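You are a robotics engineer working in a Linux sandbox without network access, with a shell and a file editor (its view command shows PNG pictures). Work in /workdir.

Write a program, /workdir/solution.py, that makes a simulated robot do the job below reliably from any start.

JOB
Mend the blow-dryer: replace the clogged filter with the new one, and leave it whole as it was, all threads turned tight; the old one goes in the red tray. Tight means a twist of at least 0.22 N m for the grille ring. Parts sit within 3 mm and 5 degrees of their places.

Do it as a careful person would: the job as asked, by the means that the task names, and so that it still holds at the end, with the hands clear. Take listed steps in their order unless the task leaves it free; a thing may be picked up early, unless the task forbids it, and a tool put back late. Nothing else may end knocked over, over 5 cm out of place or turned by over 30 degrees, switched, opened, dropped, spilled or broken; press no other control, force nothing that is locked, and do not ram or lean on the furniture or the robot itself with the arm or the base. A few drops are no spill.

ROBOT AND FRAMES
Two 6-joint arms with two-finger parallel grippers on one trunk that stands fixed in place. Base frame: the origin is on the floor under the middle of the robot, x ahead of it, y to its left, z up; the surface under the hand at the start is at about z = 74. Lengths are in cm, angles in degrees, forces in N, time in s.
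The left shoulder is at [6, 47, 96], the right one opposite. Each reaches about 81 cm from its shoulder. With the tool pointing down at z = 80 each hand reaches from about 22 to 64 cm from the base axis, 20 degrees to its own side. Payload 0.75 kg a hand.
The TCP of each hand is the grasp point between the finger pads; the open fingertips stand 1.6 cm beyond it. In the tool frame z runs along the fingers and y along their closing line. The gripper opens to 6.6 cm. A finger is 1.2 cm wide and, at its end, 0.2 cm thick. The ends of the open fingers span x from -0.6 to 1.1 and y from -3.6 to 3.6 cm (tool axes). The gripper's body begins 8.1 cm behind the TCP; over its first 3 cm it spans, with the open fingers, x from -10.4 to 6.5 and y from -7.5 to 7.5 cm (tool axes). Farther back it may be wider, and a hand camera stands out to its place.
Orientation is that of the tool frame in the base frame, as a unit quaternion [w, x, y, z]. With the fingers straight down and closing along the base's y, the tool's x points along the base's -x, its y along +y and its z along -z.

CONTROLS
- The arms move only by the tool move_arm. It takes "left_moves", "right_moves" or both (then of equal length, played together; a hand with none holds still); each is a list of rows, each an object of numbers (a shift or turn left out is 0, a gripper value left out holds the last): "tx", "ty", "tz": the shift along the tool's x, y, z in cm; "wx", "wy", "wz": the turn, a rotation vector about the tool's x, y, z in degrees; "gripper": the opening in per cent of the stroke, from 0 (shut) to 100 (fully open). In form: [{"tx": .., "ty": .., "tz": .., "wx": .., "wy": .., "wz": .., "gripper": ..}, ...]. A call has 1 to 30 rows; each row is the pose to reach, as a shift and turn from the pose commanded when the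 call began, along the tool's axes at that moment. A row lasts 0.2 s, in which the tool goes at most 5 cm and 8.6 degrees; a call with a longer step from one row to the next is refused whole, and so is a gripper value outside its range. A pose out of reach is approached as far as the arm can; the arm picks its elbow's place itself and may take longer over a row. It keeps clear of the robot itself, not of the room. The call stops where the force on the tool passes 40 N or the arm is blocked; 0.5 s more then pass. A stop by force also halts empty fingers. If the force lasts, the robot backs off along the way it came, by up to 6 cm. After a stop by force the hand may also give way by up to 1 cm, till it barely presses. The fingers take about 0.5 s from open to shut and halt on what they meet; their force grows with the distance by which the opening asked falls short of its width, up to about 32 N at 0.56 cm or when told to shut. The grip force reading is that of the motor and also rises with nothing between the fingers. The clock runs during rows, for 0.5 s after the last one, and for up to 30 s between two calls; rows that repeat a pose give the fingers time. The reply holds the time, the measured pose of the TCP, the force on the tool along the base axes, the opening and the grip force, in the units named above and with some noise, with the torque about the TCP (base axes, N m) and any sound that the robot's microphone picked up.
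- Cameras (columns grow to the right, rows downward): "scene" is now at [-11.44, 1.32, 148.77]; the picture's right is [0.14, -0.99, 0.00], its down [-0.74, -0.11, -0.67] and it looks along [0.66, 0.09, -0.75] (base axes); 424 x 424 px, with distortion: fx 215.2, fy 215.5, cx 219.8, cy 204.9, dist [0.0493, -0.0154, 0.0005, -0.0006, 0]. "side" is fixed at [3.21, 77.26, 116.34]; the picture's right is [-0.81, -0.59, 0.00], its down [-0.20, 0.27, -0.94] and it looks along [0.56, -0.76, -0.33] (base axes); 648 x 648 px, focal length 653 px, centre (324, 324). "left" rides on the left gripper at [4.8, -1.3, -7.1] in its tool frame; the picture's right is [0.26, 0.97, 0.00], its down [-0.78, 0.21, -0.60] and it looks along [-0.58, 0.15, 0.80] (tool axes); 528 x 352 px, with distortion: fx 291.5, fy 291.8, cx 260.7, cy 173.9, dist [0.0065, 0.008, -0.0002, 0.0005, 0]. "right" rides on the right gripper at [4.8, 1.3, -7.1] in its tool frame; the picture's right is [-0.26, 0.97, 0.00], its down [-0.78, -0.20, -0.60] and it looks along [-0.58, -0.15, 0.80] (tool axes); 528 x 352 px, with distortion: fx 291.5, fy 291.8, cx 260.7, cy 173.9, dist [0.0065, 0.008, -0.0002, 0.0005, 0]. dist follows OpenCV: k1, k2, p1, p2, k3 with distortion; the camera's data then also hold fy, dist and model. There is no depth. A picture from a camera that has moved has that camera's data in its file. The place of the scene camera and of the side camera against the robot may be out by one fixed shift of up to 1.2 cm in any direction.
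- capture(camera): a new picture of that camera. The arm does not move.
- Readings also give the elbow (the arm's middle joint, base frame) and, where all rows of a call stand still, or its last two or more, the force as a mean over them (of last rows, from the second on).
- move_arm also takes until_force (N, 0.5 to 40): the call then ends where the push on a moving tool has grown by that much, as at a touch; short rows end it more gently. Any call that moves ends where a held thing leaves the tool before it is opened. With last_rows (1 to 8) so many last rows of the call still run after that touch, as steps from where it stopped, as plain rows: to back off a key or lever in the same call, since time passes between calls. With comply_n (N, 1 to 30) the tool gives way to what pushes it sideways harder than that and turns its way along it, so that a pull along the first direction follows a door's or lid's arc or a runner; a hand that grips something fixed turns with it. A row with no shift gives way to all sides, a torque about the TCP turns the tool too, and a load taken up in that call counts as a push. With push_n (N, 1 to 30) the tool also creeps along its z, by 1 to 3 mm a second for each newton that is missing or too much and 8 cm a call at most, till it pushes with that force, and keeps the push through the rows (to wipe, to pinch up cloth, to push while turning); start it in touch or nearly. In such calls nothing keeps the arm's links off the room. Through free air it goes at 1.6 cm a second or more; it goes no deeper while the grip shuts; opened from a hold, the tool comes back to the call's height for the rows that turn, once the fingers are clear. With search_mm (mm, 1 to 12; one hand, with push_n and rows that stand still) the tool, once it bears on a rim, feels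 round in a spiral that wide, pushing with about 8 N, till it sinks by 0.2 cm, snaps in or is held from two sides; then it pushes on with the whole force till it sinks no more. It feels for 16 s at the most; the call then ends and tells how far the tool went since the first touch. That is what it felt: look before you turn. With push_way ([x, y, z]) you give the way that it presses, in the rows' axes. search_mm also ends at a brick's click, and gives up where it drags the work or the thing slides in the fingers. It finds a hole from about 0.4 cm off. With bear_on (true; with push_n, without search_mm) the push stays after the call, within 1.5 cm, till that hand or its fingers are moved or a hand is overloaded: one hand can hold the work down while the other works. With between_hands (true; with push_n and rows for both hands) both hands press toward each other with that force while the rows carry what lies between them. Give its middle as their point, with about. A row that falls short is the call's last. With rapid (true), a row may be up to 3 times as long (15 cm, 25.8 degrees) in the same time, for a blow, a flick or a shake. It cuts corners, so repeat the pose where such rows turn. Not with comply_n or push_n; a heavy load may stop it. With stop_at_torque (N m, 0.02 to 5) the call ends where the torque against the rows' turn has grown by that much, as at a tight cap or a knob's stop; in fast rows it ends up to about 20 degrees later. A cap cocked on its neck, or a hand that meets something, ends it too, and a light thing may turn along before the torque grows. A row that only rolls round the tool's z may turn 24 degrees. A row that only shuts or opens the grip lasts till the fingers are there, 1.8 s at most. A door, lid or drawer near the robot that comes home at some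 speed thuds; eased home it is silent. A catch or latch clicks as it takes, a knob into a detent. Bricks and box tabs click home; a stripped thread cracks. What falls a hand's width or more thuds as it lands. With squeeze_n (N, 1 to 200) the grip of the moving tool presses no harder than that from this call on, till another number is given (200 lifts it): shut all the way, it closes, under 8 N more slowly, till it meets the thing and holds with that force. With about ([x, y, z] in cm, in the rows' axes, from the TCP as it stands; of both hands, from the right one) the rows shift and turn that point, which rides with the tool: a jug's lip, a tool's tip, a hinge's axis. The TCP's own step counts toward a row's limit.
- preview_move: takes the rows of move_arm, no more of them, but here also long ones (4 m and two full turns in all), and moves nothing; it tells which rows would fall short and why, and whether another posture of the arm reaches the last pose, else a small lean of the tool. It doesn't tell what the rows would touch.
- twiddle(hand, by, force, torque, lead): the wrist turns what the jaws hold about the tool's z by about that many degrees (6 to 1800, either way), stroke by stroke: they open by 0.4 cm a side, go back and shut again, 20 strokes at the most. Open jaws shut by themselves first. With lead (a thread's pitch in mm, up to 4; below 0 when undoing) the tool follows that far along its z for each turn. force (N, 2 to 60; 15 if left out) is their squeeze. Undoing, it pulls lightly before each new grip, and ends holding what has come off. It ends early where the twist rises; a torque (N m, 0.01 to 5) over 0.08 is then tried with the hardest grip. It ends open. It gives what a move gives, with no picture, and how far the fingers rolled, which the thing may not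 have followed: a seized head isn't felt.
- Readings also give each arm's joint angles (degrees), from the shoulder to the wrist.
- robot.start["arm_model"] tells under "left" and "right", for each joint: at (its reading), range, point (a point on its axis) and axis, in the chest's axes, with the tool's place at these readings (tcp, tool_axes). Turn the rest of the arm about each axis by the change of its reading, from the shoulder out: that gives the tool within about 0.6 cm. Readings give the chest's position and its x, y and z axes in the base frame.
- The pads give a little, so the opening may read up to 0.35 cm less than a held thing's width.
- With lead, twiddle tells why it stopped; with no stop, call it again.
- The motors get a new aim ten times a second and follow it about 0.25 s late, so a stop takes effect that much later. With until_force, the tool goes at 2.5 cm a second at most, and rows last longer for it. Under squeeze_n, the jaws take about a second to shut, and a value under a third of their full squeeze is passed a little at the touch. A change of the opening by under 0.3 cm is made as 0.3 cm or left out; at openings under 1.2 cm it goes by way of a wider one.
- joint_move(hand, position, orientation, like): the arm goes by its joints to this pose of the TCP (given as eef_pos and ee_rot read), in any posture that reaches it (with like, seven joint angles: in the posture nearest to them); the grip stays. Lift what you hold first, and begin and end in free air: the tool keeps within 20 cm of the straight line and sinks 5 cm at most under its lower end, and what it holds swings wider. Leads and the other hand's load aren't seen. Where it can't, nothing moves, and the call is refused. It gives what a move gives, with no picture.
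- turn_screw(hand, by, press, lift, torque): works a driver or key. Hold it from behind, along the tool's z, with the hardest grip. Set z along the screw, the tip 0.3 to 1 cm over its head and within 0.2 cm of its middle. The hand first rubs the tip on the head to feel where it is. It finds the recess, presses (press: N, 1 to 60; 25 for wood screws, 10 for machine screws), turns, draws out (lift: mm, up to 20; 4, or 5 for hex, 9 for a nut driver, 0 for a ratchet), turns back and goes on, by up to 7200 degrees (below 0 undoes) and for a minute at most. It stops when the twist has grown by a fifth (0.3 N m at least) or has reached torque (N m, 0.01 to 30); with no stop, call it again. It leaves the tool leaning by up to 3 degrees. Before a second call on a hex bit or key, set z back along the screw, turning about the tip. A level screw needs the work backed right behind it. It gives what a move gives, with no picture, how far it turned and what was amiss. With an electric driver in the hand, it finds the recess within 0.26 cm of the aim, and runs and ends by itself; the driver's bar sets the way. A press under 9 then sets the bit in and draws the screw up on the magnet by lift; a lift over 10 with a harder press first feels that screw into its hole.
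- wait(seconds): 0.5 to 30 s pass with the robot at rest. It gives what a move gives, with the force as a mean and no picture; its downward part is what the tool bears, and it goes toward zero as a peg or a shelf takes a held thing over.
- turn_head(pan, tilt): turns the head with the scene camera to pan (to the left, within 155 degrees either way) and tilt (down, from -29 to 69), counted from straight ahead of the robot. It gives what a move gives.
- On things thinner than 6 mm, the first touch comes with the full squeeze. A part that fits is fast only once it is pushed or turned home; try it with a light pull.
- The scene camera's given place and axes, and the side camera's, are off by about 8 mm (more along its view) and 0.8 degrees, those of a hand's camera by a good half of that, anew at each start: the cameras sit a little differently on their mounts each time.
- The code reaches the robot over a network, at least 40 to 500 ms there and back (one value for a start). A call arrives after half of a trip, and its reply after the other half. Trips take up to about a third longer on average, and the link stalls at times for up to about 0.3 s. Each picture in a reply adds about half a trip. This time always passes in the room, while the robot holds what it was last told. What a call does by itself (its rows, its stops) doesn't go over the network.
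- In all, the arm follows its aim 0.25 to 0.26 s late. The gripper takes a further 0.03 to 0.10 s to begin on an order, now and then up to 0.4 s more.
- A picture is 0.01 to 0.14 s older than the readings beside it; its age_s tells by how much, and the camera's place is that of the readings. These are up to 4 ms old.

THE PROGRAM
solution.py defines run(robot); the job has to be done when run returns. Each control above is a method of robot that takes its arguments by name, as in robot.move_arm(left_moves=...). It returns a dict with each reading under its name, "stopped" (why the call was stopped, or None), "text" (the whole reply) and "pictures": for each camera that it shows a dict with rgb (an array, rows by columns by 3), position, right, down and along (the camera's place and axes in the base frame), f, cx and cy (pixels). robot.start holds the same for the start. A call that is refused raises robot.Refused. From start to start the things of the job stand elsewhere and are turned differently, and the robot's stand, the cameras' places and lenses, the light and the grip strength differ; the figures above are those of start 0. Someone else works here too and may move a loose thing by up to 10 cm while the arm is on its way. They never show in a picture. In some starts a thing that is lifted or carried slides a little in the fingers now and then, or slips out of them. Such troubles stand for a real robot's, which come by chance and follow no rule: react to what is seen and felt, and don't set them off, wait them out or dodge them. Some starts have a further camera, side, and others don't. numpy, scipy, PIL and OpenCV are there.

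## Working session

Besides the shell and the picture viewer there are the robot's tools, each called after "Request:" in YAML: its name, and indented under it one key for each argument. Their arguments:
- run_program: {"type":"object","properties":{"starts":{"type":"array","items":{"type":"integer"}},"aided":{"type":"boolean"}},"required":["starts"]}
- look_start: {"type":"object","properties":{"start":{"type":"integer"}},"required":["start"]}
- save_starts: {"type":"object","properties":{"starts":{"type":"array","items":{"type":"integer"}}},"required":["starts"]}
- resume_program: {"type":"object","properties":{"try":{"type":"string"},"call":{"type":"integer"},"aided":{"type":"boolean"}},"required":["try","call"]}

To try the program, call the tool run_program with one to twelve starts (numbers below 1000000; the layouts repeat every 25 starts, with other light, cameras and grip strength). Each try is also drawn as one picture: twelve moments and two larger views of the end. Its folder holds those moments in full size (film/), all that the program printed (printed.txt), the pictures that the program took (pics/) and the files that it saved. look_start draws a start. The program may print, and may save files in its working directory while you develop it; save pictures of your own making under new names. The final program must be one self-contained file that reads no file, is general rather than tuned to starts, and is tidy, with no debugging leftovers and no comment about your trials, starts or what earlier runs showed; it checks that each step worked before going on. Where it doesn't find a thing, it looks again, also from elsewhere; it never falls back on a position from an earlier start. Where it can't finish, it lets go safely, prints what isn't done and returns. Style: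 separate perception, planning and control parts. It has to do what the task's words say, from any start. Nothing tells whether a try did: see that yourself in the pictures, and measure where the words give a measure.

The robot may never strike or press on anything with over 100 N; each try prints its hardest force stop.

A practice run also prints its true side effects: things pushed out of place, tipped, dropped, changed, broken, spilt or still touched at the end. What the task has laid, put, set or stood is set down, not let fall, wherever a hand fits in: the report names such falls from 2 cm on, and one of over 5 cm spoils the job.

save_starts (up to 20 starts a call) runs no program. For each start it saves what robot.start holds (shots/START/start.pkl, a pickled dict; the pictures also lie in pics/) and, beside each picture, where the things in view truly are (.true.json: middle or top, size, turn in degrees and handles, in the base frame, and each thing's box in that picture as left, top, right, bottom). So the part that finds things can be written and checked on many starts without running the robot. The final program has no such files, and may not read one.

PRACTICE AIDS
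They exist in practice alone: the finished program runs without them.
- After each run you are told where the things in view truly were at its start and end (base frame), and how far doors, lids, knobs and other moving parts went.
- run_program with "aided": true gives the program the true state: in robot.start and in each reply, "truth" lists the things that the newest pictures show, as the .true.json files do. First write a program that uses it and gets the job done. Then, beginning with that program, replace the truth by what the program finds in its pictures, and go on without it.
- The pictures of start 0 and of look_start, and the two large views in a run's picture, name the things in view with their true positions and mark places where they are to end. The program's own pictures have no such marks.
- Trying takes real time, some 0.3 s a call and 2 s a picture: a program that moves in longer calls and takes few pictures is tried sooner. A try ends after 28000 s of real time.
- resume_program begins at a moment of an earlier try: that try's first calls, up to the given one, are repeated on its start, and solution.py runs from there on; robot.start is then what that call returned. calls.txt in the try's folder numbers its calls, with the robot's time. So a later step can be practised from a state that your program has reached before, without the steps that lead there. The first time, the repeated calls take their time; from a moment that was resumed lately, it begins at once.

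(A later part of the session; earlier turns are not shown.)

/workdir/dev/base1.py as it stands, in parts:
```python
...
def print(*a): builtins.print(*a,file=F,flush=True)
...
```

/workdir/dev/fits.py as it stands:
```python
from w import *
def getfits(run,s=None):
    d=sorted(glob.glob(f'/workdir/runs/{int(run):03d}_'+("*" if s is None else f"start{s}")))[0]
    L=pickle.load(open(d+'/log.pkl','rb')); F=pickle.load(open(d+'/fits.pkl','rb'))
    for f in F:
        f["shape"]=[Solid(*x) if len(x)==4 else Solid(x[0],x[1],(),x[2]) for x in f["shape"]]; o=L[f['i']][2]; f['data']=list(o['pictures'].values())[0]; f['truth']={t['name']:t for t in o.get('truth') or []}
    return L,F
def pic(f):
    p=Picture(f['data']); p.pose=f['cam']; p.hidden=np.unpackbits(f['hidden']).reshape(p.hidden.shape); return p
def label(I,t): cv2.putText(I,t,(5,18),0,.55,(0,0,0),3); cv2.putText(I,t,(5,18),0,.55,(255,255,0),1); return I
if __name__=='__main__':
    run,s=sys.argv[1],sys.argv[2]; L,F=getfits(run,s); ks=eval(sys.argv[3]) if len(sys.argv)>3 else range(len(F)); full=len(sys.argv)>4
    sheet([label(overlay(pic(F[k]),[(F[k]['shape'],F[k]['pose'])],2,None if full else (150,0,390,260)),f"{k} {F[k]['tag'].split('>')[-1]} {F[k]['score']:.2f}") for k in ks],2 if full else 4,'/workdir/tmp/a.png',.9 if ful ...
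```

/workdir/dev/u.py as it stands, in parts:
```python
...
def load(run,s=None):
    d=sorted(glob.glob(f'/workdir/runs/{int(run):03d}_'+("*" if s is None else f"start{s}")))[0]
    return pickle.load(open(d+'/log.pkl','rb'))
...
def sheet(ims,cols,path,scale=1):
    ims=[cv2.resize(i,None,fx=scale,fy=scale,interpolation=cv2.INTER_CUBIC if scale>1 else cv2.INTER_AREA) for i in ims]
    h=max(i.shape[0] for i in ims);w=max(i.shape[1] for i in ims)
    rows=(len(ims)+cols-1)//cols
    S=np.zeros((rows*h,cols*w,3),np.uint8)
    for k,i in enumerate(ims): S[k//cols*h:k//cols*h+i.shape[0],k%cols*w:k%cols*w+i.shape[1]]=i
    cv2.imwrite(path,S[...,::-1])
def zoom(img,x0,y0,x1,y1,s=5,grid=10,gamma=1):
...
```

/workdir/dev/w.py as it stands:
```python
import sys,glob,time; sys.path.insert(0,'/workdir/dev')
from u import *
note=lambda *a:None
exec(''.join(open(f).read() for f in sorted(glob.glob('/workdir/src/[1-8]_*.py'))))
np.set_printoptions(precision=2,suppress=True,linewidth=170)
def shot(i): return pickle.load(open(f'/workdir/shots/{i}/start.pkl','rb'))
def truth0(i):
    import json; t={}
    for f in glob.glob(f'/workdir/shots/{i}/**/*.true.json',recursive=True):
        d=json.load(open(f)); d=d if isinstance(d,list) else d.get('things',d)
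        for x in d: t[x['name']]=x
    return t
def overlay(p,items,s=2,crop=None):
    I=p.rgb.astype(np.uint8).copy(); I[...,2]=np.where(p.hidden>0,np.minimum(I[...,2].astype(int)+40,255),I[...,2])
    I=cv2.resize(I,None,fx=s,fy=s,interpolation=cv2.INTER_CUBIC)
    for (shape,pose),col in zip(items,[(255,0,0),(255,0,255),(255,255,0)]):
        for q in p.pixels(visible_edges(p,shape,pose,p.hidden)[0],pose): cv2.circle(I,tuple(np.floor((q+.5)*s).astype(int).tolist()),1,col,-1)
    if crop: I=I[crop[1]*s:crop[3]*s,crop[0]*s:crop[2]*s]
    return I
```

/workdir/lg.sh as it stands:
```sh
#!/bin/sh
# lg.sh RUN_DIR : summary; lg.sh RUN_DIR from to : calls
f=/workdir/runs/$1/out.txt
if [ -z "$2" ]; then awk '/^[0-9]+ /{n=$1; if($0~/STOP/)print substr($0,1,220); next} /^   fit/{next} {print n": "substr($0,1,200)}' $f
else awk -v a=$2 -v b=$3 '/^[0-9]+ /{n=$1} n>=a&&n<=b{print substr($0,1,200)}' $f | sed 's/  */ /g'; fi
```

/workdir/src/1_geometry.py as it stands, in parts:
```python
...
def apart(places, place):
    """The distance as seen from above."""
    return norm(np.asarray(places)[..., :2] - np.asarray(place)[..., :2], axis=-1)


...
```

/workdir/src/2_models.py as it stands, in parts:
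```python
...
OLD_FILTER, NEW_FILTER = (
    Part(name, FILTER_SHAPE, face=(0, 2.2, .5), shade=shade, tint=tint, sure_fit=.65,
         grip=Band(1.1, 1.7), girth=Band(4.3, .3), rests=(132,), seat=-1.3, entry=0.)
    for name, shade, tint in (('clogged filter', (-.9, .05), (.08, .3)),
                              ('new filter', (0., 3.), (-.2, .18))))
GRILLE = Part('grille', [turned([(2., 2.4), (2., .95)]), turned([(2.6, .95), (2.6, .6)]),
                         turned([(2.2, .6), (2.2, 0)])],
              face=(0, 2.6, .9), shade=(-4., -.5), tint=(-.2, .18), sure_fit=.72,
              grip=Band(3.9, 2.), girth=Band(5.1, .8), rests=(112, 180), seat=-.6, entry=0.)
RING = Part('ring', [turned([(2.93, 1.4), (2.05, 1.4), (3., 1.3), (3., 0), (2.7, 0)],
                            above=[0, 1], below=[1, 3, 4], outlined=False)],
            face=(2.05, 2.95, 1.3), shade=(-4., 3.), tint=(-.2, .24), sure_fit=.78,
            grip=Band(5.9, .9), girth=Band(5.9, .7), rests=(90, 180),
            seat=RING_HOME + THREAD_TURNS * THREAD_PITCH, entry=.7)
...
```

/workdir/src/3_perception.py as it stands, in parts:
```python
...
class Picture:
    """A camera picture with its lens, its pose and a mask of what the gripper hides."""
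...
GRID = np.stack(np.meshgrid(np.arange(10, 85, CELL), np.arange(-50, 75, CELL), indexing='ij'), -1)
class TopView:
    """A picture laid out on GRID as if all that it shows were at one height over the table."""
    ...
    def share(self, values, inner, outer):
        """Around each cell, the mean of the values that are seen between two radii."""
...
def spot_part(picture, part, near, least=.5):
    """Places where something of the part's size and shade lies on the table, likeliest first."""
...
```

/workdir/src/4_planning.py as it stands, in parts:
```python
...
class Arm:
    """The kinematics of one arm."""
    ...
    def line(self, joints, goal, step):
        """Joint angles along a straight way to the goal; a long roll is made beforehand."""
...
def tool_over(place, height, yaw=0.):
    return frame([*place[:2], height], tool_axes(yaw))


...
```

```bash
cd /workdir && ./lg.sh 014_start20 | cut -c1-170 | head -30; ./lg.sh 014_start20 1 50 | sed 's/cl\[[^]]*\]y[-0-9]*t[0-9]* //' | cut -c1-140
```

```text
: calibrate left 0.9868421052631579
: calibrate right 0.9736842105263158
: STEP find the dryer
2: rough 0.9483871 [46.5 16.  88.5] tilt[0. 0.]
6: STEP unscrew the ring
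8: seated? [-0.04  0.02 -0.1 ] tilt[0.4 0.2]
37: SETBACK the ring slipped out of the fingers
38: seated? [ 0.01 -0.02  0.2 ] tilt[-0.6 -0.5]
48 115 turn_ring>roll 30 [49.64 16.75 90.47] q6 -84.7 w 0.0 Fz -0.3 Tz 0.01 bl[46.9, 14.5, 89.5]y-87t6 gr[47.0, 14.5, 89.1]y127t6 cl[47.0, 14.6, 88.8]y-87t6 STOP stopped 
48: SETBACK the ring slipped out of the fingers
49: seated? [-0.12  0.01  0.33] tilt[ 1.1 -2.5]
51 120 unscrew_ring>grip_ring 14 [50.93 17.5  90.86] q6 -150.5 w 6.55 Fz -0.7 Tz 0.06 bl[46.8, 14.5, 89.4]y-86t6 gr[47.0, 14.5, 89.1]y157t6 cl[47.0, 14.6, 88.7]y-87t6 STO
51: SETBACK the left arm was stopped on its way
52: seated? [-0.17 -0.02  0.61] tilt[ 2.7 -0.7]
64 138 hover>go 13 [40.09 27.62 88.14] q6 24.1 w 5.83 Fz -1.6 Tz 0.02 bl[40.2, 27.8, 88.4]y-84t5 gr[40.3, 27.7, 88.1]y165t5 cl[40.2, 27.7, 87.7]y-84t5 STOP stopped in row
64: SETBACK the left arm was stopped on its way
66 142 hover>go 16 [32.94  1.2  88.19] q6 56.9 w 5.81 Fz 4.5 Tz 0.04 bl[33.2, 1.5, 88.4]y-83t7 gr[33.3, 1.4, 88.1]y166t7 cl[33.2, 1.4, 87.7]y-84t7 STOP stopped in row 16 
66: SETBACK the left arm was stopped on its way
68 147 hover>go 17 [39.43 27.34 88.15] q6 25.0 w 5.92 Fz 4.6 Tz 0.01 bl[39.9, 27.5, 88.4]y-83t12 gr[39.8, 27.4, 88.1]y165t12 cl[39.7, 27.5, 87.7]y-84t12 STOP stopped in r
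68: SETBACK the left arm was stopped on its way
70: SETBACK something lies where the part was to go
73 158 hover>go 22 [39.34 28.38 87.94] q6 45.9 w 6.03 Fz 5.9 Tz -0.01 bl[40.8, 28.4, 88.4]y-74t11 gr[40.7, 28.4, 88.1]y151t11 STOP stopped in row 21 (left hand): the forc
73: SETBACK the left arm was stopped on its way
75 163 hover>go 21 [30.47  2.31 82.13] q6 80.4 w 0.0 Fz 1.1 Tz 0.05  STOP stopped in row 19 (left hand): the held thing left the tool; the commanded pose is now the measu
75: SETBACK the ring slipped out of the fingers
76: STEP take off the grille
1 3 stand_by>cruise 9 [ 31.82 37.71 102.38] q6 19.3 w 6.61 Fz 1.9 Tz 0.0 
2 6 stand_by>cruise 12 [ 31.84 -37.84 102.51] q6 18.6 w 6.61 Fz 1.7 Tz 0.01 
rough 0.9483871 [46.5 16. 88.5] tilt[0. 0.]
4 10 find_dryer>go 13 [41.43 16.28 98.11] q6 40.9 w 6.61 Fz -1.6 Tz 0.02 
 fit 0 pic 5 track_dryer 10 0.65 [48.13 15.29 88.74] tilt[ 0.5 -1.6] d [ 1.63 -0.71 0.24]
6 13 find_dryer>go 7 [44.7 15.28 95.22] q6 40.0 w 6.61 Fz 0.1 Tz -0.05 
 fit 1 pic 7 track_dryer 10 0.73 [47.91 14.99 88.5 ] tilt[0. 0.1] d [ 0.02 -0.23 -0.09]
STEP unscrew the ring
8 16 find>go 7 [47.87 15.03 93.97] q6 37.7 w 6.61 Fz 0.5 Tz 0.0 bl[48.1, 15.0, 89.1]y-90t0 gr[48.1, 15.0, 88.4]y-90t0 
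 fit 2 pic 9 best_fit 1 0.72 [47.91 14.85 87.9 ] tilt[0.7 0.3] d [-0.01 -0.13 -0.21]
 fit 3 pic 9 track_dryer 4 0.83 [47.95 14.84 88.4 ] tilt[0.4 0.1] d [ 0.03 -0.15 -0.11]
seated? [-0.04 0.02 -0.1 ] tilt[0.4 0.2]
10 23 unscrew_ring>grip_ring 26 [48.04 14.93 92.26] q6 -164.3 w 6.61 Fz 1.1 Tz 0.01 bl[48.1, 15.0, 89.1]y-90t0 gr[48.1, 15.0, 88.4]y-90t0 
 fit 4 pic 11 track_dryer 5 0.71 [48.01 14.84 88.49] tilt[-0.3 1.3] d [0.05 0. 0.09]
12 24 grip_ring>settle 1 [47.92 14.83 91. ] q6 -164.9 w 6.61 Fz 0.6 Tz 0.04 bl[48.1, 15.0, 89.1]y-90t0 gr[48.1, 15.0, 88.4]y-90t0 
13 26 grip_ring>settle 2 [48. 14.78 89.89] q6 -165.0 w 6.61 Fz 2.3 Tz -0.02 bl[48.1, 15.0, 89.1]y-90t0 gr[48.1, 15.0, 88.4]y-90t0 
14 27 grip_ring>take 1 [48.06 14.84 89.9 ] q6 -165.0 w 5.96 Fz 11.7 Tz -0.05 bl[48.1, 15.0, 89.2]y-90t0 gr[48.1, 15.0, 88.5]y-90t0 
15 34 turn_ring>roll 30 [48.19 14.87 90.12] q6 70.2 w 5.96 Fz 12.3 Tz -0.03 bl[48.2, 15.0, 89.3]y-90t1 gr[48.2, 15.0, 88.8]y145t1 
16 37 turn_ring>roll 12 [48.15 14.89 90.2 ] q6 164.3 w 5.96 Fz 1.1 Tz -0.05 bl[48.2, 15.0, 89.4]y-90t1 gr[48.2, 15.0, 88.8]y-120t1 
17 39 let_go_at_neck>release 3 [48.17 14.88 90.25] q6 164.5 w 6.61 Fz -1.0 Tz 0.0 bl[48.2, 15.0, 89.4]y-90t1 gr[48.2, 15.0, 88.9]y-120t1 
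18 40 let_go_at_neck>back_off 4 [48.17 14.82 92.71] q6 164.4 w 6.61 Fz -2.6 Tz 0.02 bl[48.2, 15.0, 89.4]y-90t1 gr[48.2, 15.0, 88.9]y-120t1 
19 47 unscrew_ring>grip_ring 30 [48.29 14.76 93.31] q6 -71.5 w 6.61 Fz 0.1 Tz -0.01 bl[48.2, 15.0, 89.4]y-90t1 gr[48.2, 15.0, 88.9]y-120t1 
20 50 unscrew_ring>grip_ring 12 [48.08 15.04 92.91] q6 -165.0 w 6.61 Fz 0.5 Tz -0.03 bl[48.2, 15.0, 89.4]y-90t1 gr[48.2, 15.0, 88.9]y-120t1 
 fit 5 pic 21 track_dryer 5 0.67 [48.13 14.87 88.82] tilt[-0.1 2.2] d [0.13 0.04 0.33]
22 52 grip_ring>settle 2 [48.23 14.77 91.68] q6 -165.3 w 6.61 Fz -0.7 Tz -0.01 bl[48.2, 15.0, 89.4]y-90t1 gr[48.2, 15.0, 88.9]y-120t1 
23 53 grip_ring>settle 2 [48.06 14.89 90.26] q6 -165.3 w 6.61 Fz 1.3 Tz -0.01 bl[48.2, 15.0, 89.4]y-90t1 gr[48.2, 15.0, 88.9]y-120t1 
24 55 grip_ring>take 1 [48.07 14.92 90.17] q6 -165.3 w 5.92 Fz 4.4 Tz -0.01 bl[48.2, 15.0, 89.4]y-90t1 gr[48.2, 15.0, 88.9]y-120t1 
25 62 turn_ring>roll 30 [48.21 14.8 90.3 ] q6 70.3 w 5.92 Fz 1.0 Tz 0.0 bl[48.2, 14.9, 89.4]y-90t1 gr[48.1, 14.9, 89.0]y115t1 
26 65 turn_ring>roll 12 [48.16 14.78 90.3 ] q6 164.6 w 5.9 Fz 5.9 Tz -0.07 bl[48.3, 14.8, 89.4]y-90t1 gr[48.3, 14.8, 89.1]y-152t1 
27 66 let_go_at_neck>release 3 [48.16 14.78 90.31] q6 164.8 w 6.61 Fz 0.2 Tz 0.01 bl[48.3, 14.8, 89.4]y-90t1 gr[48.3, 14.8, 89.1]y-152t1 
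28 68 let_go_at_neck>back_off 4 [48.22 14.67 92.87] q6 164.8 w 6.61 Fz -2.8 Tz 0.01 bl[48.3, 14.8, 89.4]y-90t1 gr[48.3, 14.8, 89.1]y-152t1 
29 75 unscrew_ring>grip_ring 30 [48.26 14.62 93.18] q6 -71.4 w 6.61 Fz -0.8 Tz 0.01 bl[48.3, 14.8, 89.4]y-90t1 gr[48.3, 14.8, 89.1]y-152t1 
30 78 unscrew_ring>grip_ring 12 [48.26 14.78 93.27] q6 -165.0 w 6.61 Fz -1.3 Tz 0.0 bl[48.3, 14.8, 89.4]y-90t1 gr[48.3, 14.8, 89.1]y-152t1 
 fit 6 pic 31 track_dryer 5 0.66 [48.16 14.66 88.87] tilt[0.9 2.4] d [ 0.02 -0.21 0.05]
32 80 grip_ring>settle 2 [48.11 14.71 92.06] q6 -165.0 w 6.61 Fz -0.9 Tz -0.01 bl[48.3, 14.8, 89.4]y-90t1 gr[48.3, 14.8, 89.1]y-152t1 
33 81 grip_ring>settle 2 [48.14 14.61 90.5 ] q6 -164.9 w 6.61 Fz 2.8 Tz -0.01 bl[48.3, 14.8, 89.4]y-90t1 gr[48.3, 14.8, 89.1]y-152t1 
34 82 grip_ring>take 1 [48.18 14.62 90.46] q6 -164.7 w 5.87 Fz 5.2 Tz -0.02 bl[48.3, 14.8, 89.4]y-90t1 gr[48.3, 14.8, 89.1]y-151t1 
35 89 turn_ring>roll 30 [48.18 14.56 90.48] q6 70.7 w 5.87 Fz 5.5 Tz -0.04 bl[48.2, 14.7, 89.4]y-90t2 gr[48.2, 14.7, 89.1]y84t2 
36 92 turn_ring>roll 12 [48.15 14.55 90.5 ] q6 164.5 w 5.87 Fz 7.1 Tz -0.03 bl[48.2, 14.7, 89.4]y-90t2 gr[48.2, 14.7, 89.1]y178t2 
37 93 unscrew_ring>settle 2 [48.09 14.61 91.44] q6 164.7 w 5.89 Fz -1.2 Tz -0.01 bl[48.2, 14.7, 89.4]y-90t2 gr[48.2, 14.7, 90.1]y178t2 
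SETBACK the ring slipped out of the fingers
38 94 find>open 1 [48.1 14.6 91.45] q6 164.7 w 6.61 Fz 0.0 Tz -0.04 bl[48.2, 14.7, 89.4]y-90t2 gr[48.2, 14.7, 89.1]y179t2 
 fit 7 pic 39 best_fit 1 0.76 [48.14 14.51 88.48] tilt[1.2 1.5] d [-0. -0.16 0.01]
 fit 8 pic 39 track_dryer 4 0.89 [48.13 14.53 88.68] tilt[1.8 2. ] d [-0.03 -0.13 -0.19]
seated? [ 0.01 -0.02 0.2 ] tilt[-0.6 -0.5]
40 102 unscrew_ring>grip_ring 30 [48.16 14.49 91.39] q6 -70.7 w 6.61 Fz 1.5 Tz -0.01 bl[48.2, 14.7, 89.4]y-90t2 gr[48.2, 14.7, 89.1]y179t2 
41 105 unscrew_ring>grip_ring 12 [48.2 14.39 92.97] q6 -164.5 w 6.61 Fz -1.8 Tz -0.03 bl[48.2, 14.7, 89.4]y-90t2 gr[48.2, 14.7, 89.1]y179t2 
 fit 9 pic 42 track_dryer 5 0.62 [48.15 14.54 88.89] tilt[1.5 2.8] d [0.03 0.01 0.21]
43 107 grip_ring>settle 1 [48.14 14.25 91.81] q6 -164.7 w 6.61 Fz 2.3 Tz 0.03 bl[48.2, 14.7, 89.4]y-90t2 gr[48.2, 14.7, 89.1]y179t2 
44 108 settle>trim 1 [48.17 14.35 91.68] q6 -164.7 w 6.61 Fz -0.2 Tz 0.0 bl[48.2, 14.7, 89.4]y-90t2 gr[48.2, 14.7, 89.1]y179t2 
45 109 grip_ring>settle 2 [48.32 14.57 90.48] q6 -164.9 w 6.61 Fz 2.1 Tz 0.02 bl[48.2, 14.7, 89.4]y-90t2 gr[48.2, 14.7, 89.1]y179t2 
46 110 settle>trim 1 [48.28 14.58 90.34] q6 -164.9 w 6.61 Fz 1.1 Tz 0.01 bl[48.2, 14.7, 89.4]y-90t2 gr[48.2, 14.7, 89.1]y179t2 
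47 112 grip_ring>take 1 [48.23 14.53 90.32] q6 -164.8 w 5.94 Fz 1.4 Tz -0.04 bl[48.3, 14.7, 89.4]y-90t2 gr[48.2, 14.7, 89.1]y179t2 
48 115 turn_ring>roll 30 [49.64 16.75 90.47] q6 -84.7 w 0.0 Fz -0.3 Tz 0.01 bl[46.9, 14.5, 89.5]y-87t6 gr[47.0, 14.5, 89.1]y127t6 STOP stopp
SETBACK the ring slipped out of the fingers
49 116 find>open 1 [49.69 16.73 90.47] q6 -84.7 w 6.57 Fz 0.9 Tz -0.02 bl[46.9, 14.5, 89.4]y-87t6 gr[47.0, 14.5, 89.1]y136t6 
 fit 10 pic 50 best_fit 1 0.35 [47.67 14.82 88.69] tilt[-3. 1.6] d [-0.47 0.27 0.2 ]
 fit 11 pic 50 best_fit 1 0.71 [47.15 14.38 88.57] tilt[ 2.1 -4.8] d [-1.02 -0.15 -0.72]
 fit 12 pic 50 best_fit 1 0.37 [47.39 15.54 89.68] tilt[ 5. -5.5] d [-0.83 1.03 -0.5 ]
 fit 13 pic 50 track_dryer 4 0.68 [47.27 14.39 88.64] tilt[ 0.8 -2.4] d [-0.88 -0.15 -0.24]
seated? [-0.12 0.01 0.33] tilt[ 1.1 -2.5]
```

View /workdir/runs/014_start20/film.png

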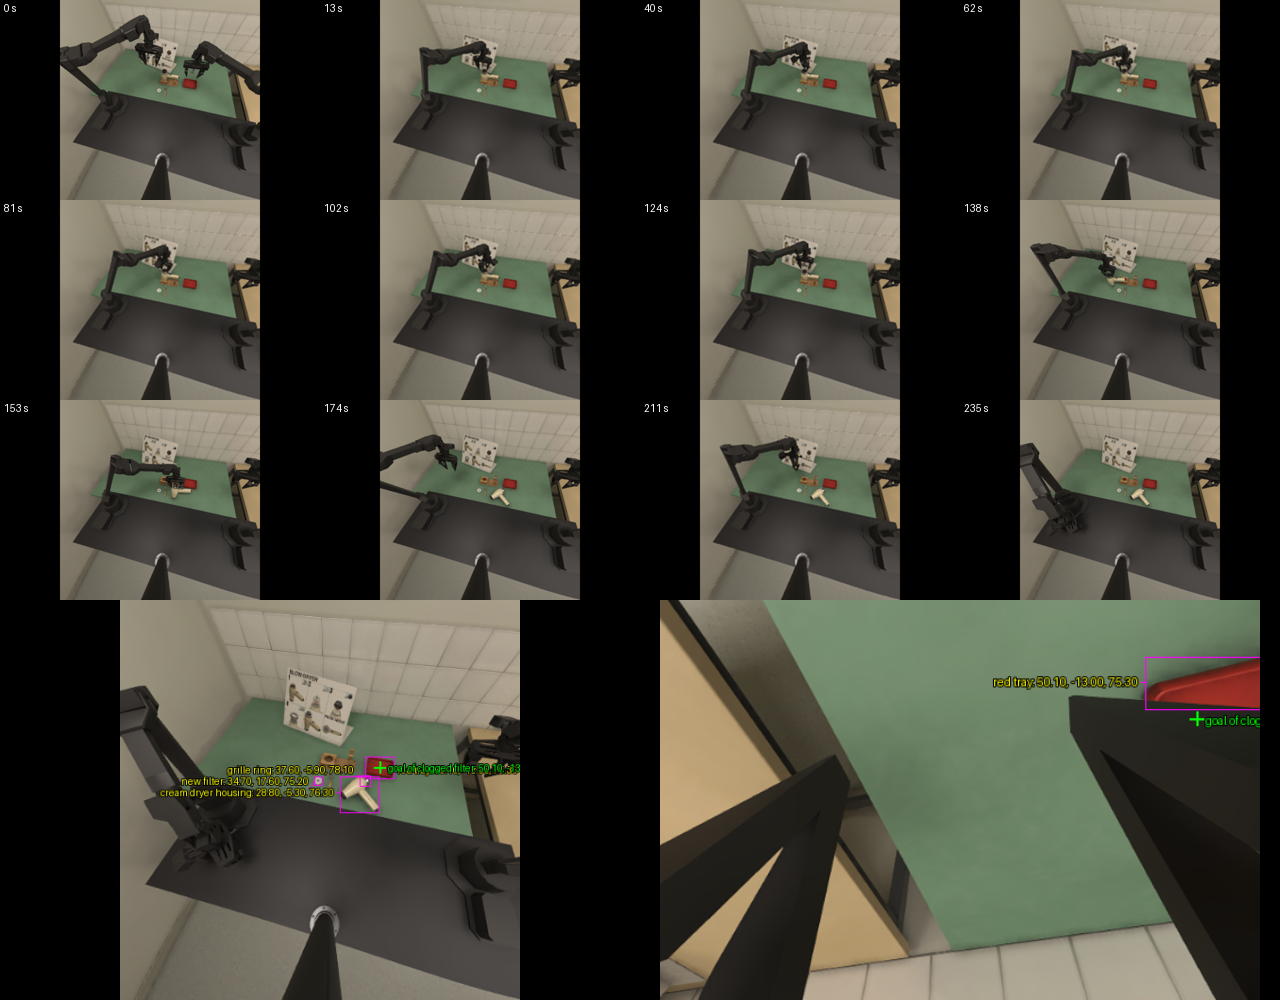

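```bash
cd /workdir/dev && cat > rp.py <<'EOF'
from u import *
L=load(sys.argv[1],sys.argv[2])
for i in eval(sys.argv[3]):
    n,k,o=L[i]
    if not n.startswith('move'): continue
    h='left' if 'left_moves' in k else 'right'
    print(i,o['time'],n.split('>')[-3:-1],'last row',{a:round(b,2) for a,b in k[h+'_moves'][-1].items() if abs(b)>.005},o[h+'_eef_pos'],'F',o[h+'_contact_force'],'T',o[h+'_wrist_torque'],'w',o[h+'_gripper_width'],'g',o[h+'_grasp_force'],o['stopped'] or '',[l for l in o['text'].split('\n') if 'sound' in l or 'hear' in l] or '')
EOF
python rp.py 14 20 "[14,24,34,35,36,37,38,47,48,49,51]"; python rp.py 13 1 "range(38,46)"; cd ..; ./lg.sh 014_start20 51 64 | sed 's/cl\[[^]]*\]y[-0-9]*t[0-9]* //' | cut -c1-140;  ./lg.sh 014_start20 76 120 | grep -v fit | cut -c1-120
```

```text
14 27.1 ['grip_ring', 'take'] last row {} [48.06, 14.84, 89.9] F [-1.0, 1.1, 11.7] T [0.21, -0.08, -0.05] w 5.96 g 33.0  
24 54.8 ['grip_ring', 'take'] last row {} [48.07, 14.92, 90.17] F [-1.7, 1.8, 4.4] T [-0.03, 0.01, -0.01] w 5.92 g 32.7  
34 82.3 ['grip_ring', 'take'] last row {} [48.18, 14.62, 90.46] F [-1.0, 2.2, 5.2] T [0.23, -0.07, -0.02] w 5.87 g 33.3  
35 89.1 ['turn_ring', 'roll'] last row {'tx': 0.02, 'ty': -0.02, 'tz': -0.13, 'wx': 0.1, 'wz': 124.54} [48.18, 14.56, 90.48] F [-1.0, 0.6, 5.5] T [-0.18, -0.15, -0.04] w 5.87 g 33.2  
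36 92.2 ['turn_ring', 'roll'] last row {'tx': 0.02, 'ty': 0.01, 'tz': -0.05, 'wx': -0.08, 'wz': -94.18} [48.15, 14.55, 90.5] F [3.1, -2.4, 7.1] T [0.06, -0.11, -0.03] w 5.87 g 33.0  
37 93.4 ['settle', 'move'] last row {'tx': 0.23, 'ty': -0.09, 'tz': -1.59, 'wx': 0.13, 'wy': 0.56, 'wz': 0.39} [48.09, 14.61, 91.44] F [-5.9, 4.6, -1.2] T [-0.07, -0.09, -0.01] w 5.89 g 0.9  
38 94.5 ['find', 'open'] last row {'gripper': 100.0} [48.1, 14.6, 91.45] F [-1.0, -0.2, 0.0] T [0.04, 0.09, -0.04] w 6.61 g 0.0  
47 111.5 ['grip_ring', 'take'] last row {} [48.23, 14.53, 90.32] F [-1.4, 1.6, 1.4] T [-0.05, -0.1, -0.04] w 5.94 g 32.9  
48 114.7 ['turn_ring', 'roll'] last row {'tx': 0.02, 'ty': -0.02, 'tz': -0.13, 'wx': 0.1, 'wz': 124.45} [49.64, 16.75, 90.47] F [-2.4, 2.1, -0.3] T [-0.12, -0.09, 0.01] w 0.0 g 20.7 stopped in row 11 (left hand): the held thing left the tool; the commanded pose is now the measured one 
49 116.0 ['find', 'open'] last row {'gripper': 100.0} [49.69, 16.73, 90.47] F [3.0, -1.8, 0.9] T [0.12, 0.09, -0.02] w 6.57 g 0.1  
51 120.2 ['grip_ring', 'move'] last row {'tx': -3.24, 'ty': -1.23, 'tz': -3.86, 'wx': -5.26, 'wy': 5.23, 'wz': 82.89} [50.93, 17.5, 90.86] F [-1.3, 3.0, -0.7] T [0.06, -0.11, 0.06] w 6.55 g 0.1 stopped in row 13 (left hand): the force on the tool passed its limit at 40 N (the readings are from after the stop); the commanded pose is now the measured one 
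38 82.9 ['grip_ring', 'take'] last row {} [48.35, 10.34, 90.62] F [-4.3, 2.4, -0.7] T [-0.13, -0.1, -0.02] w 5.89 g 33.1  
39 89.8 ['turn_ring', 'roll'] last row {'tx': 0.02, 'ty': -0.01, 'tz': -0.13, 'wx': 0.1, 'wz': 123.78} [48.32, 10.17, 91.27] F [6.9, -6.2, 0.9] T [0.08, 0.11, -0.04] w 5.89 g 32.6  
40 93.0 ['turn_ring', 'roll'] last row {'tx': 0.01, 'ty': 0.01, 'tz': -0.05, 'wx': -0.08, 'wz': -94.49} [48.33, 10.25, 91.36] F [4.8, -3.8, -0.2] T [0.07, 0.07, -0.02] w 5.89 g 32.7  
41 93.9 ['settle', 'move'] last row {'tx': -0.03, 'ty': -0.01, 'tz': 0.34, 'wx': -0.59, 'wy': -1.69, 'wz': 0.07} [48.4, 10.22, 92.61] F [-8.0, 7.1, -1.8] T [-0.14, -0.1, 0.03] w 5.89 g 32.2  
43 95.8 ['unscrew_ring', 'move'] last row {'tx': -0.04, 'ty': 0.04, 'tz': -1.71, 'wx': 0.07, 'wy': 0.43} [48.42, 10.23, 94.01] F [-8.7, 5.9, -3.2] T [-0.09, -0.14, 0.01] w 5.89 g 32.8  
45 100.9 ['go', 'move'] last row {'tx': -14.42, 'ty': 8.96, 'tz': 13.26, 'wx': 2.01, 'wy': -0.95, 'wz': 124.53} [32.63, 16.84, 82.25] F [-0.5, 0.3, 1.8] T [-0.02, -0.02, 0.02] w 4.9 g 0.1 stopped in row 21 (left hand): the held thing left the tool; the commanded pose is now the measured one 
51 120 unscrew_ring>grip_ring 14 [50.93 17.5 90.86] q6 -150.5 w 6.55 Fz -0.7 Tz 0.06 bl[46.8, 14.5, 89.4]y-86t6 gr[47.0, 14.5, 89.1]y157t6 S
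SETBACK the left arm was stopped on its way
52 124 find>go 16 [47.14 14.19 94.11] q6 39.0 w 6.57 Fz 1.1 Tz 0.0 bl[47.1, 14.6, 89.4]y-87t5 gr[47.2, 14.6, 89.1]y156t5 {'stops so far': '1
 fit 14 pic 53 best_fit 1 0.58 [46.94 14.49 88.55] tilt[ 1.7 -5.3] d [-0.35 0.1 0.3 ]
 fit 15 pic 53 best_fit 1 0.56 [46.96 14.5 88.53] tilt[ 2.2 -5.9] d [-0.3 0.11 -0.51]
 fit 16 pic 53 best_fit 1 0.57 [46.95 14.49 88.55] tilt[ 1.9 -5.6] d [-0.27 0.12 -1.4 ]
 fit 17 pic 53 track_dryer 4 0.82 [47.13 14.52 88.36] tilt[-1. -4.8] d [-0.14 0.13 -0.29]
seated? [-0.17 -0.02 0.61] tilt[ 2.7 -0.7]
54 126 pick_up>go 1 [46.98 14.31 92.93] q6 39.0 w 6.57 Fz 1.3 Tz -0.03 bl[47.1, 14.6, 89.4]y-87t5 gr[47.2, 14.6, 89.1]y156t5 {'stops so far'
 fit 18 pic 55 best_fit 1 0.62 [47.04 14.51 88.5 ] tilt[ 2.6 -7.3] d [-0.12 0. 0.54]
 fit 19 pic 55 track_dryer 4 0.87 [47.06 14.53 88.64] tilt[ 1.9 -4.5] d [-0.07 0.01 0.28]
56 128 pick_up>settle 1 [47.03 14.35 92.27] q6 39.0 w 6.57 Fz 0.8 Tz 0.01 bl[47.1, 14.6, 89.4]y-87t5 gr[47.2, 14.6, 89.1]y156t5 {'stops so f
57 129 settle>trim 1 [47.18 14.43 92.22] q6 39.0 w 6.57 Fz 0.0 Tz 0.0 bl[47.1, 14.6, 89.4]y-87t5 gr[47.2, 14.6, 89.1]y156t5 {'stops so far':
58 130 pick_up>settle 2 [47.16 14.53 90.42] q6 38.9 w 6.57 Fz 2.1 Tz 0.0 bl[47.1, 14.6, 89.4]y-87t5 gr[47.2, 14.6, 89.1]y156t5 {'stops so fa
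 fit 20 pic 59 best_fit 1 0.65 [47.06 14.49 88.46] tilt[ 2.1 -4.4] d [-0.03 -0.06 0.22]
 fit 21 pic 59 track_dryer 4 0.89 [47.09 14.48 88.69] tilt[ 2.1 -4.3] d [ 0.03 -0.05 0.05]
60 132 pick_up>take 1 [47.16 14.51 90.34] q6 38.9 w 5.96 Fz 8.2 Tz 0.02 bl[47.1, 14.6, 89.4]y-87t5 gr[47.2, 14.7, 89.1]y156t5 {'stops so far
61 134 pick_up>pick_up 7 [46.86 14.23 92.52] q6 38.9 w 5.94 Fz -8.6 Tz 0.01 bl[46.9, 14.3, 91.0]y-87t6 gr[47.0, 14.4, 90.7]y157t6 {'stops so
 fit 22 pic 62 best_fit 1 0.66 [46.89 14.28 90.15] tilt[ 4.1 -3.6] d [ 0.13 0.06 -0.49]
 fit 23 pic 62 best_fit 1 0.66 [46.89 14.29 90.14] tilt[ 4.2 -3.7] d [ 0.13 0.07 -0.49]
64 138 hover>go 13 [40.09 27.62 88.14] q6 24.1 w 5.83 Fz -1.6 Tz 0.02 bl[40.2, 27.8, 88.4]y-84t5 gr[40.3, 27.7, 88.1]y165t5 STOP stopped in 
SETBACK the left arm was stopped on its way
76 164 find>open 1 [30.5 2.34 82.01] q6 80.6 w 6.61 Fz -0.6 Tz 0.03 {'stops so far': '5, the hardest at 58 N'}
STEP take off the grille
78 170 find>go 16 [46.99 14.43 94.28] q6 38.6 w 6.61 Fz 2.2 Tz -0.02 {'stops so far': '5, the hardest at 58 N'}
80 174 stand_by>cruise 12 [ 31.85 37.7 102.41] q6 20.2 w 6.61 Fz 1.7 Tz 0.0 {'stops so far': '5, the hardest at 58 N'}
82 178 find>go 16 [58.18 56.88 83.16] q6 -10.6 w 6.61 Fz 0.8 Tz -0.01 {'stops so far': '5, the hardest at 58 N'}
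84 181 find>go 8 [56.96 69.95 82.97] q6 -24.3 w 6.61 Fz 0.8 Tz 0.05 {'stops so far': '5, the hardest at 58 N'}
86 188 find>go 28 [20.43 64.26 83.71] q6 115.4 w 6.61 Fz -2.7 Tz -0.01 {'stops so far': '5, the hardest at 58 N'}
88 197 survey>cruise 30 [37.62 31.5 97.12] q6 27.5 w 6.61 Fz -1.2 Tz 0.02 {'stops so far': '5, the hardest at 58 N'}
89 200 survey>cruise 9 [43. 21.27 97.6 ] q6 0.8 w 6.61 Fz -1.6 Tz -0.02 {'stops so far': '5, the hardest at 58 N'}
91 204 find>go 16 [34.64 -1.95 84.26] q6 60.4 w 6.61 Fz 0.0 Tz -0.03 cl[33.7, 1.4, 87.6]y-79t16 {'stops so far': '5, the
93 208 survey>cruise 15 [42.69 21.19 97.51] q6 75.5 w 6.61 Fz 1.2 Tz -0.02 {'stops so far': '5, the hardest at 58 N'}
95 211 survey>cruise 6 [42.96 21.31 97.48] q6 150.3 w 6.61 Fz -0.9 Tz -0.02 {'stops so far': '5, the hardest at 58 N'}
97 218 find>go 29 [19. 11.02 84.75] q6 -92.8 w 6.61 Fz 2.6 Tz 0.02 {'stops so far': '5, the hardest at 58 N'}
99 223 find>go 11 [18.33 27.45 84.97] q6 -109.1 w 6.61 Fz -1.5 Tz 0.05 {'stops so far': '5, the hardest at 58 N'}
101 226 find>go 30 [16.48 33.73 85.37] q6 -87.4 w 6.61 Fz -2.1 Tz -0.03 {'stops so far': '5, the hardest at 58 N'}
102 227 find>go 1 [16.45 33.83 85.39] q6 -87.4 w 6.61 Fz -2.7 Tz -0.01 {'stops so far': '5, the hardest at 58 N'}
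104 232 survey>cruise 30 [-5.28 35.17 87.51] q6 -75.0 w 6.57 Fz -1.8 Tz -0.15 {'stops so far': '5, the hardest at 58 N'}
105 233 survey>cruise 2 [-7.55 33.35 88.14] q6 -72.6 w 6.61 Fz 0.4 Tz 0.02 {'stops so far': '5, the hardest at 58 N'}
```

```bash
cd /workdir && for s in 0 9; do ./lg.sh 014_start$s | cut -c1-140 | grep -v -e calibrate -e STEP -e 'rel high'; done
```

```text
2: rough 0.9470967 [49.25 18.75 88.5 ] tilt[0. 0.]
8: seated? [-0.05 -0.04 -0.14] tilt[0.5 0.3]
99: seated? [  0.64  16.45 -12.93] tilt[ 1.6 -1.5]
114: rel low [0.07 0.11 0.59] tilt[0.2 0.1]
119: rel down [-0.05  0.03 -1.11] tilt[0.3 1.6]
123: seated? [-0.  0.  0.] tilt[-0. -0.]
125: seated? [ -8.37  15.71 -14.23] tilt[-0.2  1.1]
143: rel low [-0.1  -0.04  0.55] tilt[ 1. -0.]
147: rel down [ 0.11 -0.02 -0.06] tilt[ 1.3 -3.2]
149: rel low [0.01 0.05 0.67] tilt[ 0.1 -2.6]
153: rel down [ 0.15  0.1  -0.08] tilt[ 0.4 -2.9]
155: rel low [0.09 0.04 0.65] tilt[-0.1 -0.3]
159: rel down [0.06 0.02 0.02] tilt[-0.3 -0.1]
161: rel low [0.09 0.09 0.61] tilt[0.1 0.2]
164: rel down [0.05 0.12 0.05] tilt[0.4 0.2]
166: rel low [-0.05 -0.03  0.57] tilt[-0.3  0.3]
169: rel down [-0.   -0.04 -0.01] tilt[-0.4  0.1]
172: rel low [0.04 0.07 0.61] tilt[ 0.6 -0.3]
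176: rel down [-0.03  0.06 -0.53] tilt[0.8 1.4]
180: seated? [-0.03  0.04 -0.  ] tilt[-0.1  1. ]
182: seated? [-15.82   5.14 -14.95] tilt[-1.9 -1.4]
182: seated? [-15.82   5.14 -14.95] tilt[-1.9 -1.4]
196: rel low [0.02 0.04 1.21] tilt[-0.2  0.3]
201: rel down [-0.05 -0.04 -0.25] tilt[-0.4  0.4]
204: seated? [-0.04 -0.04  0.17] tilt[-0.2  0.1]
212: turns 1.1247130208488885 twist 0.06
222: turns 0.24951537298778637 twist 0.08
236 399 turn_ring>roll 30 [49.12 19.47 89.9 ] q6 71.9 w 5.87 Fz 0.1 Tz -0.28 ne[49.2, 19.7, 88.7]y-79t6 bl[49.2, 19.7, 89.4]y-83t6 gr[49.1, 
239: turns -0.01499674299171379 twist 0.52
239: off home [ 0.84 -0.63 -0.44]
242: seated? [-0.2  -0.06 -0.17] tilt[-5.8 -1.3]
260: tray [49.75 -8.38]
2: rough 0.9793548 [55.25 14.25 88.5 ] tilt[0. 0.]
8: seated? [-0.07 -0.01 -0.12] tilt[0.5 1. ]
103: seated? [  6.84  11.32 -13.68] tilt[-1.3  0.1]
118: rel low [-0.01 -0.06  0.56] tilt[0.  0.6]
125: rel down [ 0.05  0.01 -1.2 ] tilt[0.6 0.9]
129: seated? [ 0. -0.  0.] tilt[ 0. -0.]
131: seated? [ -4.49  16.39 -14.8 ] tilt[-1.4  1.7]
146: rel low [-0.16  0.03  0.46] tilt[ 0.4 -0.7]
150: rel down [-0.01  0.05 -0.49] tilt[0.6 0.4]
154: seated? [-0.   -0.01  0.  ] tilt[-0.1  1.2]
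156: seated? [-15.85   6.85 -14.17] tilt[-0.9  0.3]
156: seated? [-15.85   6.85 -14.17] tilt[-0.9  0.3]
170: rel low [0.04 0.07 1.28] tilt[0.  0.2]
174: rel down [-0.05 -0.02 -0.22] tilt[-0.3  0.5]
177: seated? [-0.04 -0.02  0.23] tilt[-0.1  0.3]
189: turns 1.127855180142845 twist 0.05
203 312 turn_ring>roll 30 [53.58 14.49 89.35] q6 -10.7 w 5.84 Fz 2.8 Tz -0.07 ne[53.6, 14.6, 88.7]y-107t3 bl[53.6, 14.6, 89.4]y-89t3 gr[53.6
213: turns 0.5888270667538974 twist 0.02
222 344 turn_ring>roll 23 [53.71 14.43 90.19] q6 -75.4 w 5.88 Fz -5.8 Tz -0.31 ne[53.7, 14.6, 88.7]y-108t3 bl[53.7, 14.6, 89.4]y-89t3 gr[53.
225: turns -0.08328061745330198 twist 0.58
225: off home [ 0.8  -0.64 -0.41]
228: seated? [-0.02  0.16 -0.66] tilt[-1.9 -1.3]
244: tray [ 54.75 -12.12]
```

```bash
cd /workdir/dev && python rp.py 14 9 "range(197,208)" | cut -c1-230; cat > t9.py <<'EOF'
from fits import *
A=Arm(shot(0),'left')
for r in (18,20,22,24,27):
  print(r,[A.line(np.array([0,30,90,0,60,0.]),tool_over([6+r,47],z),5)[-1][[1,2,4]].round() for z in (76,84,90,97,102)])
names={'new filter':NEW_FILTER,'clogged filter':OLD_FILTER,'black grille':GRILLE,'grille ring':RING}
def sp(picture, part):
    inner, outer, height = part.face
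    view = TopView(picture, height)
    around = view.share(view.grey, outer + .5, outer + 1.3)
    hole = view.share(view.grey, 0, inner - .9) if inner else 0*around
    cover = view.share(view.grey, inner, outer - .15)
    shade = view.share(view.bright * view.grey, inner, outer - .15) / np.maximum(cover, .05)
    return cover,around,hole,shade
ims=[]
for run,s in ((13,1),(14,0),(14,9),(14,12)):
    L=load(run,s); o=[o for n,k,o in L if 'scene' in o.get('pictures',{})][4 if s!=12 else -1]; p=Picture(o['pictures']['scene']); ims.append(zoom(p.rgb.astype(np.uint8),100,130,320,290,3,0))
    for t in o['truth']:
        if t['name'] in names and t['centre'][2]<76:
            c,a,h,sh=sp(p,names[t['name']]); sc=(c-a-.5*h)*(apart(GRID,t['centre'])<4); i=np.unravel_index(sc.argmax(),sc.shape)
            print(s,t['name'],t['centre'],GRID[i],np.array([c[i],a[i],h[i],sh[i]]),np.array(spot_part(p,names[t['name']],t['centre'],.35)).tolist())
sheet(ims,2,'/workdir/tmp/a.png')
EOF
python t9.py
```

```text
197 299.7 ['settle', 'trim'] last row {'tx': 0.1, 'ty': 0.13, 'tz': -2.79, 'wx': 0.71, 'wy': 2.52, 'wz': 0.15} [53.4, 14.49, 90.95] F [0.5, 0.6, -2.9] T [-0.02, -0.12, 0.0] w 6.59 g 0.0  
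198 300.6 ['settle', 'trim'] last row {'tx': 0.11, 'ty': 0.05, 'tz': -0.74, 'wx': 0.13, 'wy': 0.86, 'wz': 0.05} [53.53, 14.42, 92.32] F [-1.2, 1.0, -2.0] T [-0.05, -0.07, 0.01] w 6.59 g 0.0  
199 301.5 ['settle', 'trim'] last row {'tx': -0.42, 'ty': -0.05, 'tz': 4.06, 'wx': -1.28, 'wy': -3.8, 'wz': -0.21} [53.41, 14.42, 90.34] F [-8.0, 5.5, -1.0] T [-0.03, -0.06, 0.06] w 6.59 g 0.0  
200 302.4 ['settle', 'move'] last row {'tx': 0.17, 'ty': 0.02, 'tz': -2.26, 'wx': 1.53, 'wy': 2.93, 'wz': -0.35} [53.51, 14.39, 90.2] F [9.7, -6.6, 0.5] T [0.0, 0.1, -0.03] w 6.59 g 0.1  
201 304.0 ['grip_ring', 'take'] last row {} [53.45, 14.39, 90.29] F [9.0, -6.3, 0.1] T [-0.04, 0.13, -0.01] w 5.94 g 32.8  
202 304.9 ['feel_down', 'trim'] last row {'tx': -0.51, 'ty': -0.06, 'tz': 4.26, 'wx': -1.13, 'wy': -4.0, 'wz': -0.19} [53.47, 14.37, 90.19] F [-7.3, 4.1, 11.6] T [-0.13, 0.03, -0.01] w 5.94 g 33.1  
203 311.9 ['turn_ring', 'roll'] last row {'tx': 0.01, 'ty': -0.01, 'tz': 0.1, 'wx': 0.14, 'wz': 177.86} [53.58, 14.49, 89.35] F [2.0, -1.5, 2.8] T [0.11, 0.06, -0.07] w 5.84 g 29.1 stopped in row 30 (left hand): the torque grew by
204 312.7 ['turn_ring', 'roll'] last row {'wz': 2.0} [53.59, 14.49, 89.36] F [7.6, -4.3, 7.0] T [0.14, 0.2, 0.07] w 5.84 g 29.7  
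205 313.8 ['turn_ring', 'roll'] last row {'wz': 2.0} [53.54, 14.52, 89.37] F [-7.9, 4.5, -1.6] T [-0.06, -0.26, 0.13] w 5.84 g 29.5  
206 314.7 ['turn_ring', 'roll'] last row {'wz': 2.0} [53.6, 14.49, 89.36] F [8.4, -5.0, 7.3] T [0.08, 0.26, 0.09] w 5.84 g 29.4  
207 315.6 ['turn_ring', 'roll'] last row {'wz': 2.0} [53.57, 14.5, 89.37] F [-8.5, 5.4, -1.0] T [-0.06, -0.27, 0.04] w 5.84 g 28.9  
18 [array([  8., 157.,  15.]), array([-15., 153.,  41.]), array([-26., 147.,  59.]), array([-32., 137.,  75.]), array([-34., 128.,  86.])]
20 [array([ 10., 153.,  18.]), array([-11., 150.,  41.]), array([-21., 144.,  57.]), array([-28., 134.,  74.]), array([-30., 126.,  84.])]
22 [array([ 12., 149.,  20.]), array([ -7., 146.,  41.]), array([-17., 140.,  57.]), array([-24., 131.,  73.]), array([-26., 123.,  83.])]
24 [array([ 13., 145.,  22.]), array([ -4., 142.,  42.]), array([-13., 137.,  56.]), array([-20., 128.,  72.]), array([-22., 120.,  82.])]
27 [array([ 16., 138.,  25.]), array([  1., 136.,  43.]), array([ -8., 131.,  57.]), array([-14., 123.,  71.]), array([-16., 115.,  81.])]
1 new filter [44.2, 22.4, 75.2] [46. 21.] [1.   0.   0.   0.43] [[46.0, 21.0], [61.0, 2.25], [69.5, 18.75]]
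1 black grille [36.5, 26.7, 75.2] [38.5 25. ] [ 0.73  0.    0.   -0.94] [[38.5, 25.5], [59.0, 48.75], [65.75, 10.5]]
1 grille ring [32.5, 16.4, 74.7] [34.25 15.  ] [ 0.87  0.    0.   -0.05] [[34.25, 15.0]]
0 new filter [48.6, 36.4, 75.2] [50.25 35.25] [1.   0.03 0.   0.24] [[50.25, 35.25], [61.25, 15.0], [69.75, 43.5]]
0 black grille [39.3, 35.6, 75.2] [41.   34.75] [ 0.82  0.    0.   -1.05] [[41.0, 34.75], [66.5, 24.0], [34.0, 74.75]]
0 grille ring [32.1, 25.3, 74.7] [33.5 24. ] [ 1.    0.    0.   -0.02] [[33.5, 24.25]]
9 new filter [58.7, 27.0, 75.2] [61.5  26.75] [1.   0.02 0.   0.18] [[61.5, 27.0], [68.0, 9.0], [72.25, 34.75]]
9 black grille [47.1, 30.5, 75.2] [49.5 30.5] [ 0.95  0.    0.   -1.13] [[49.5, 30.5], [84.75, 18.25], [64.0, 52.0]]
9 grille ring [36.9, 20.1, 74.7] [39.   19.75] [ 0.95  0.01  0.   -0.01] [[39.0, 19.75]]
12 new filter [48.9, 21.7, 75.2] [48.75 23.  ] [1.   0.   0.   0.46] [[48.75, 23.0], [58.0, 4.75], [73.75, 1.25]]
12 black grille [30.8, -2.9, 75.2] [30.5 -2. ] [ 0.84  0.    0.   -0.9 ] [[30.5, -2.0], [52.25, 56.75], [18.25, 66.0]]
12 grille ring [32.9, 17.1, 74.7] [32.75 18.  ] [1.   0.   0.   0.04] [[32.75, 18.0]]
```

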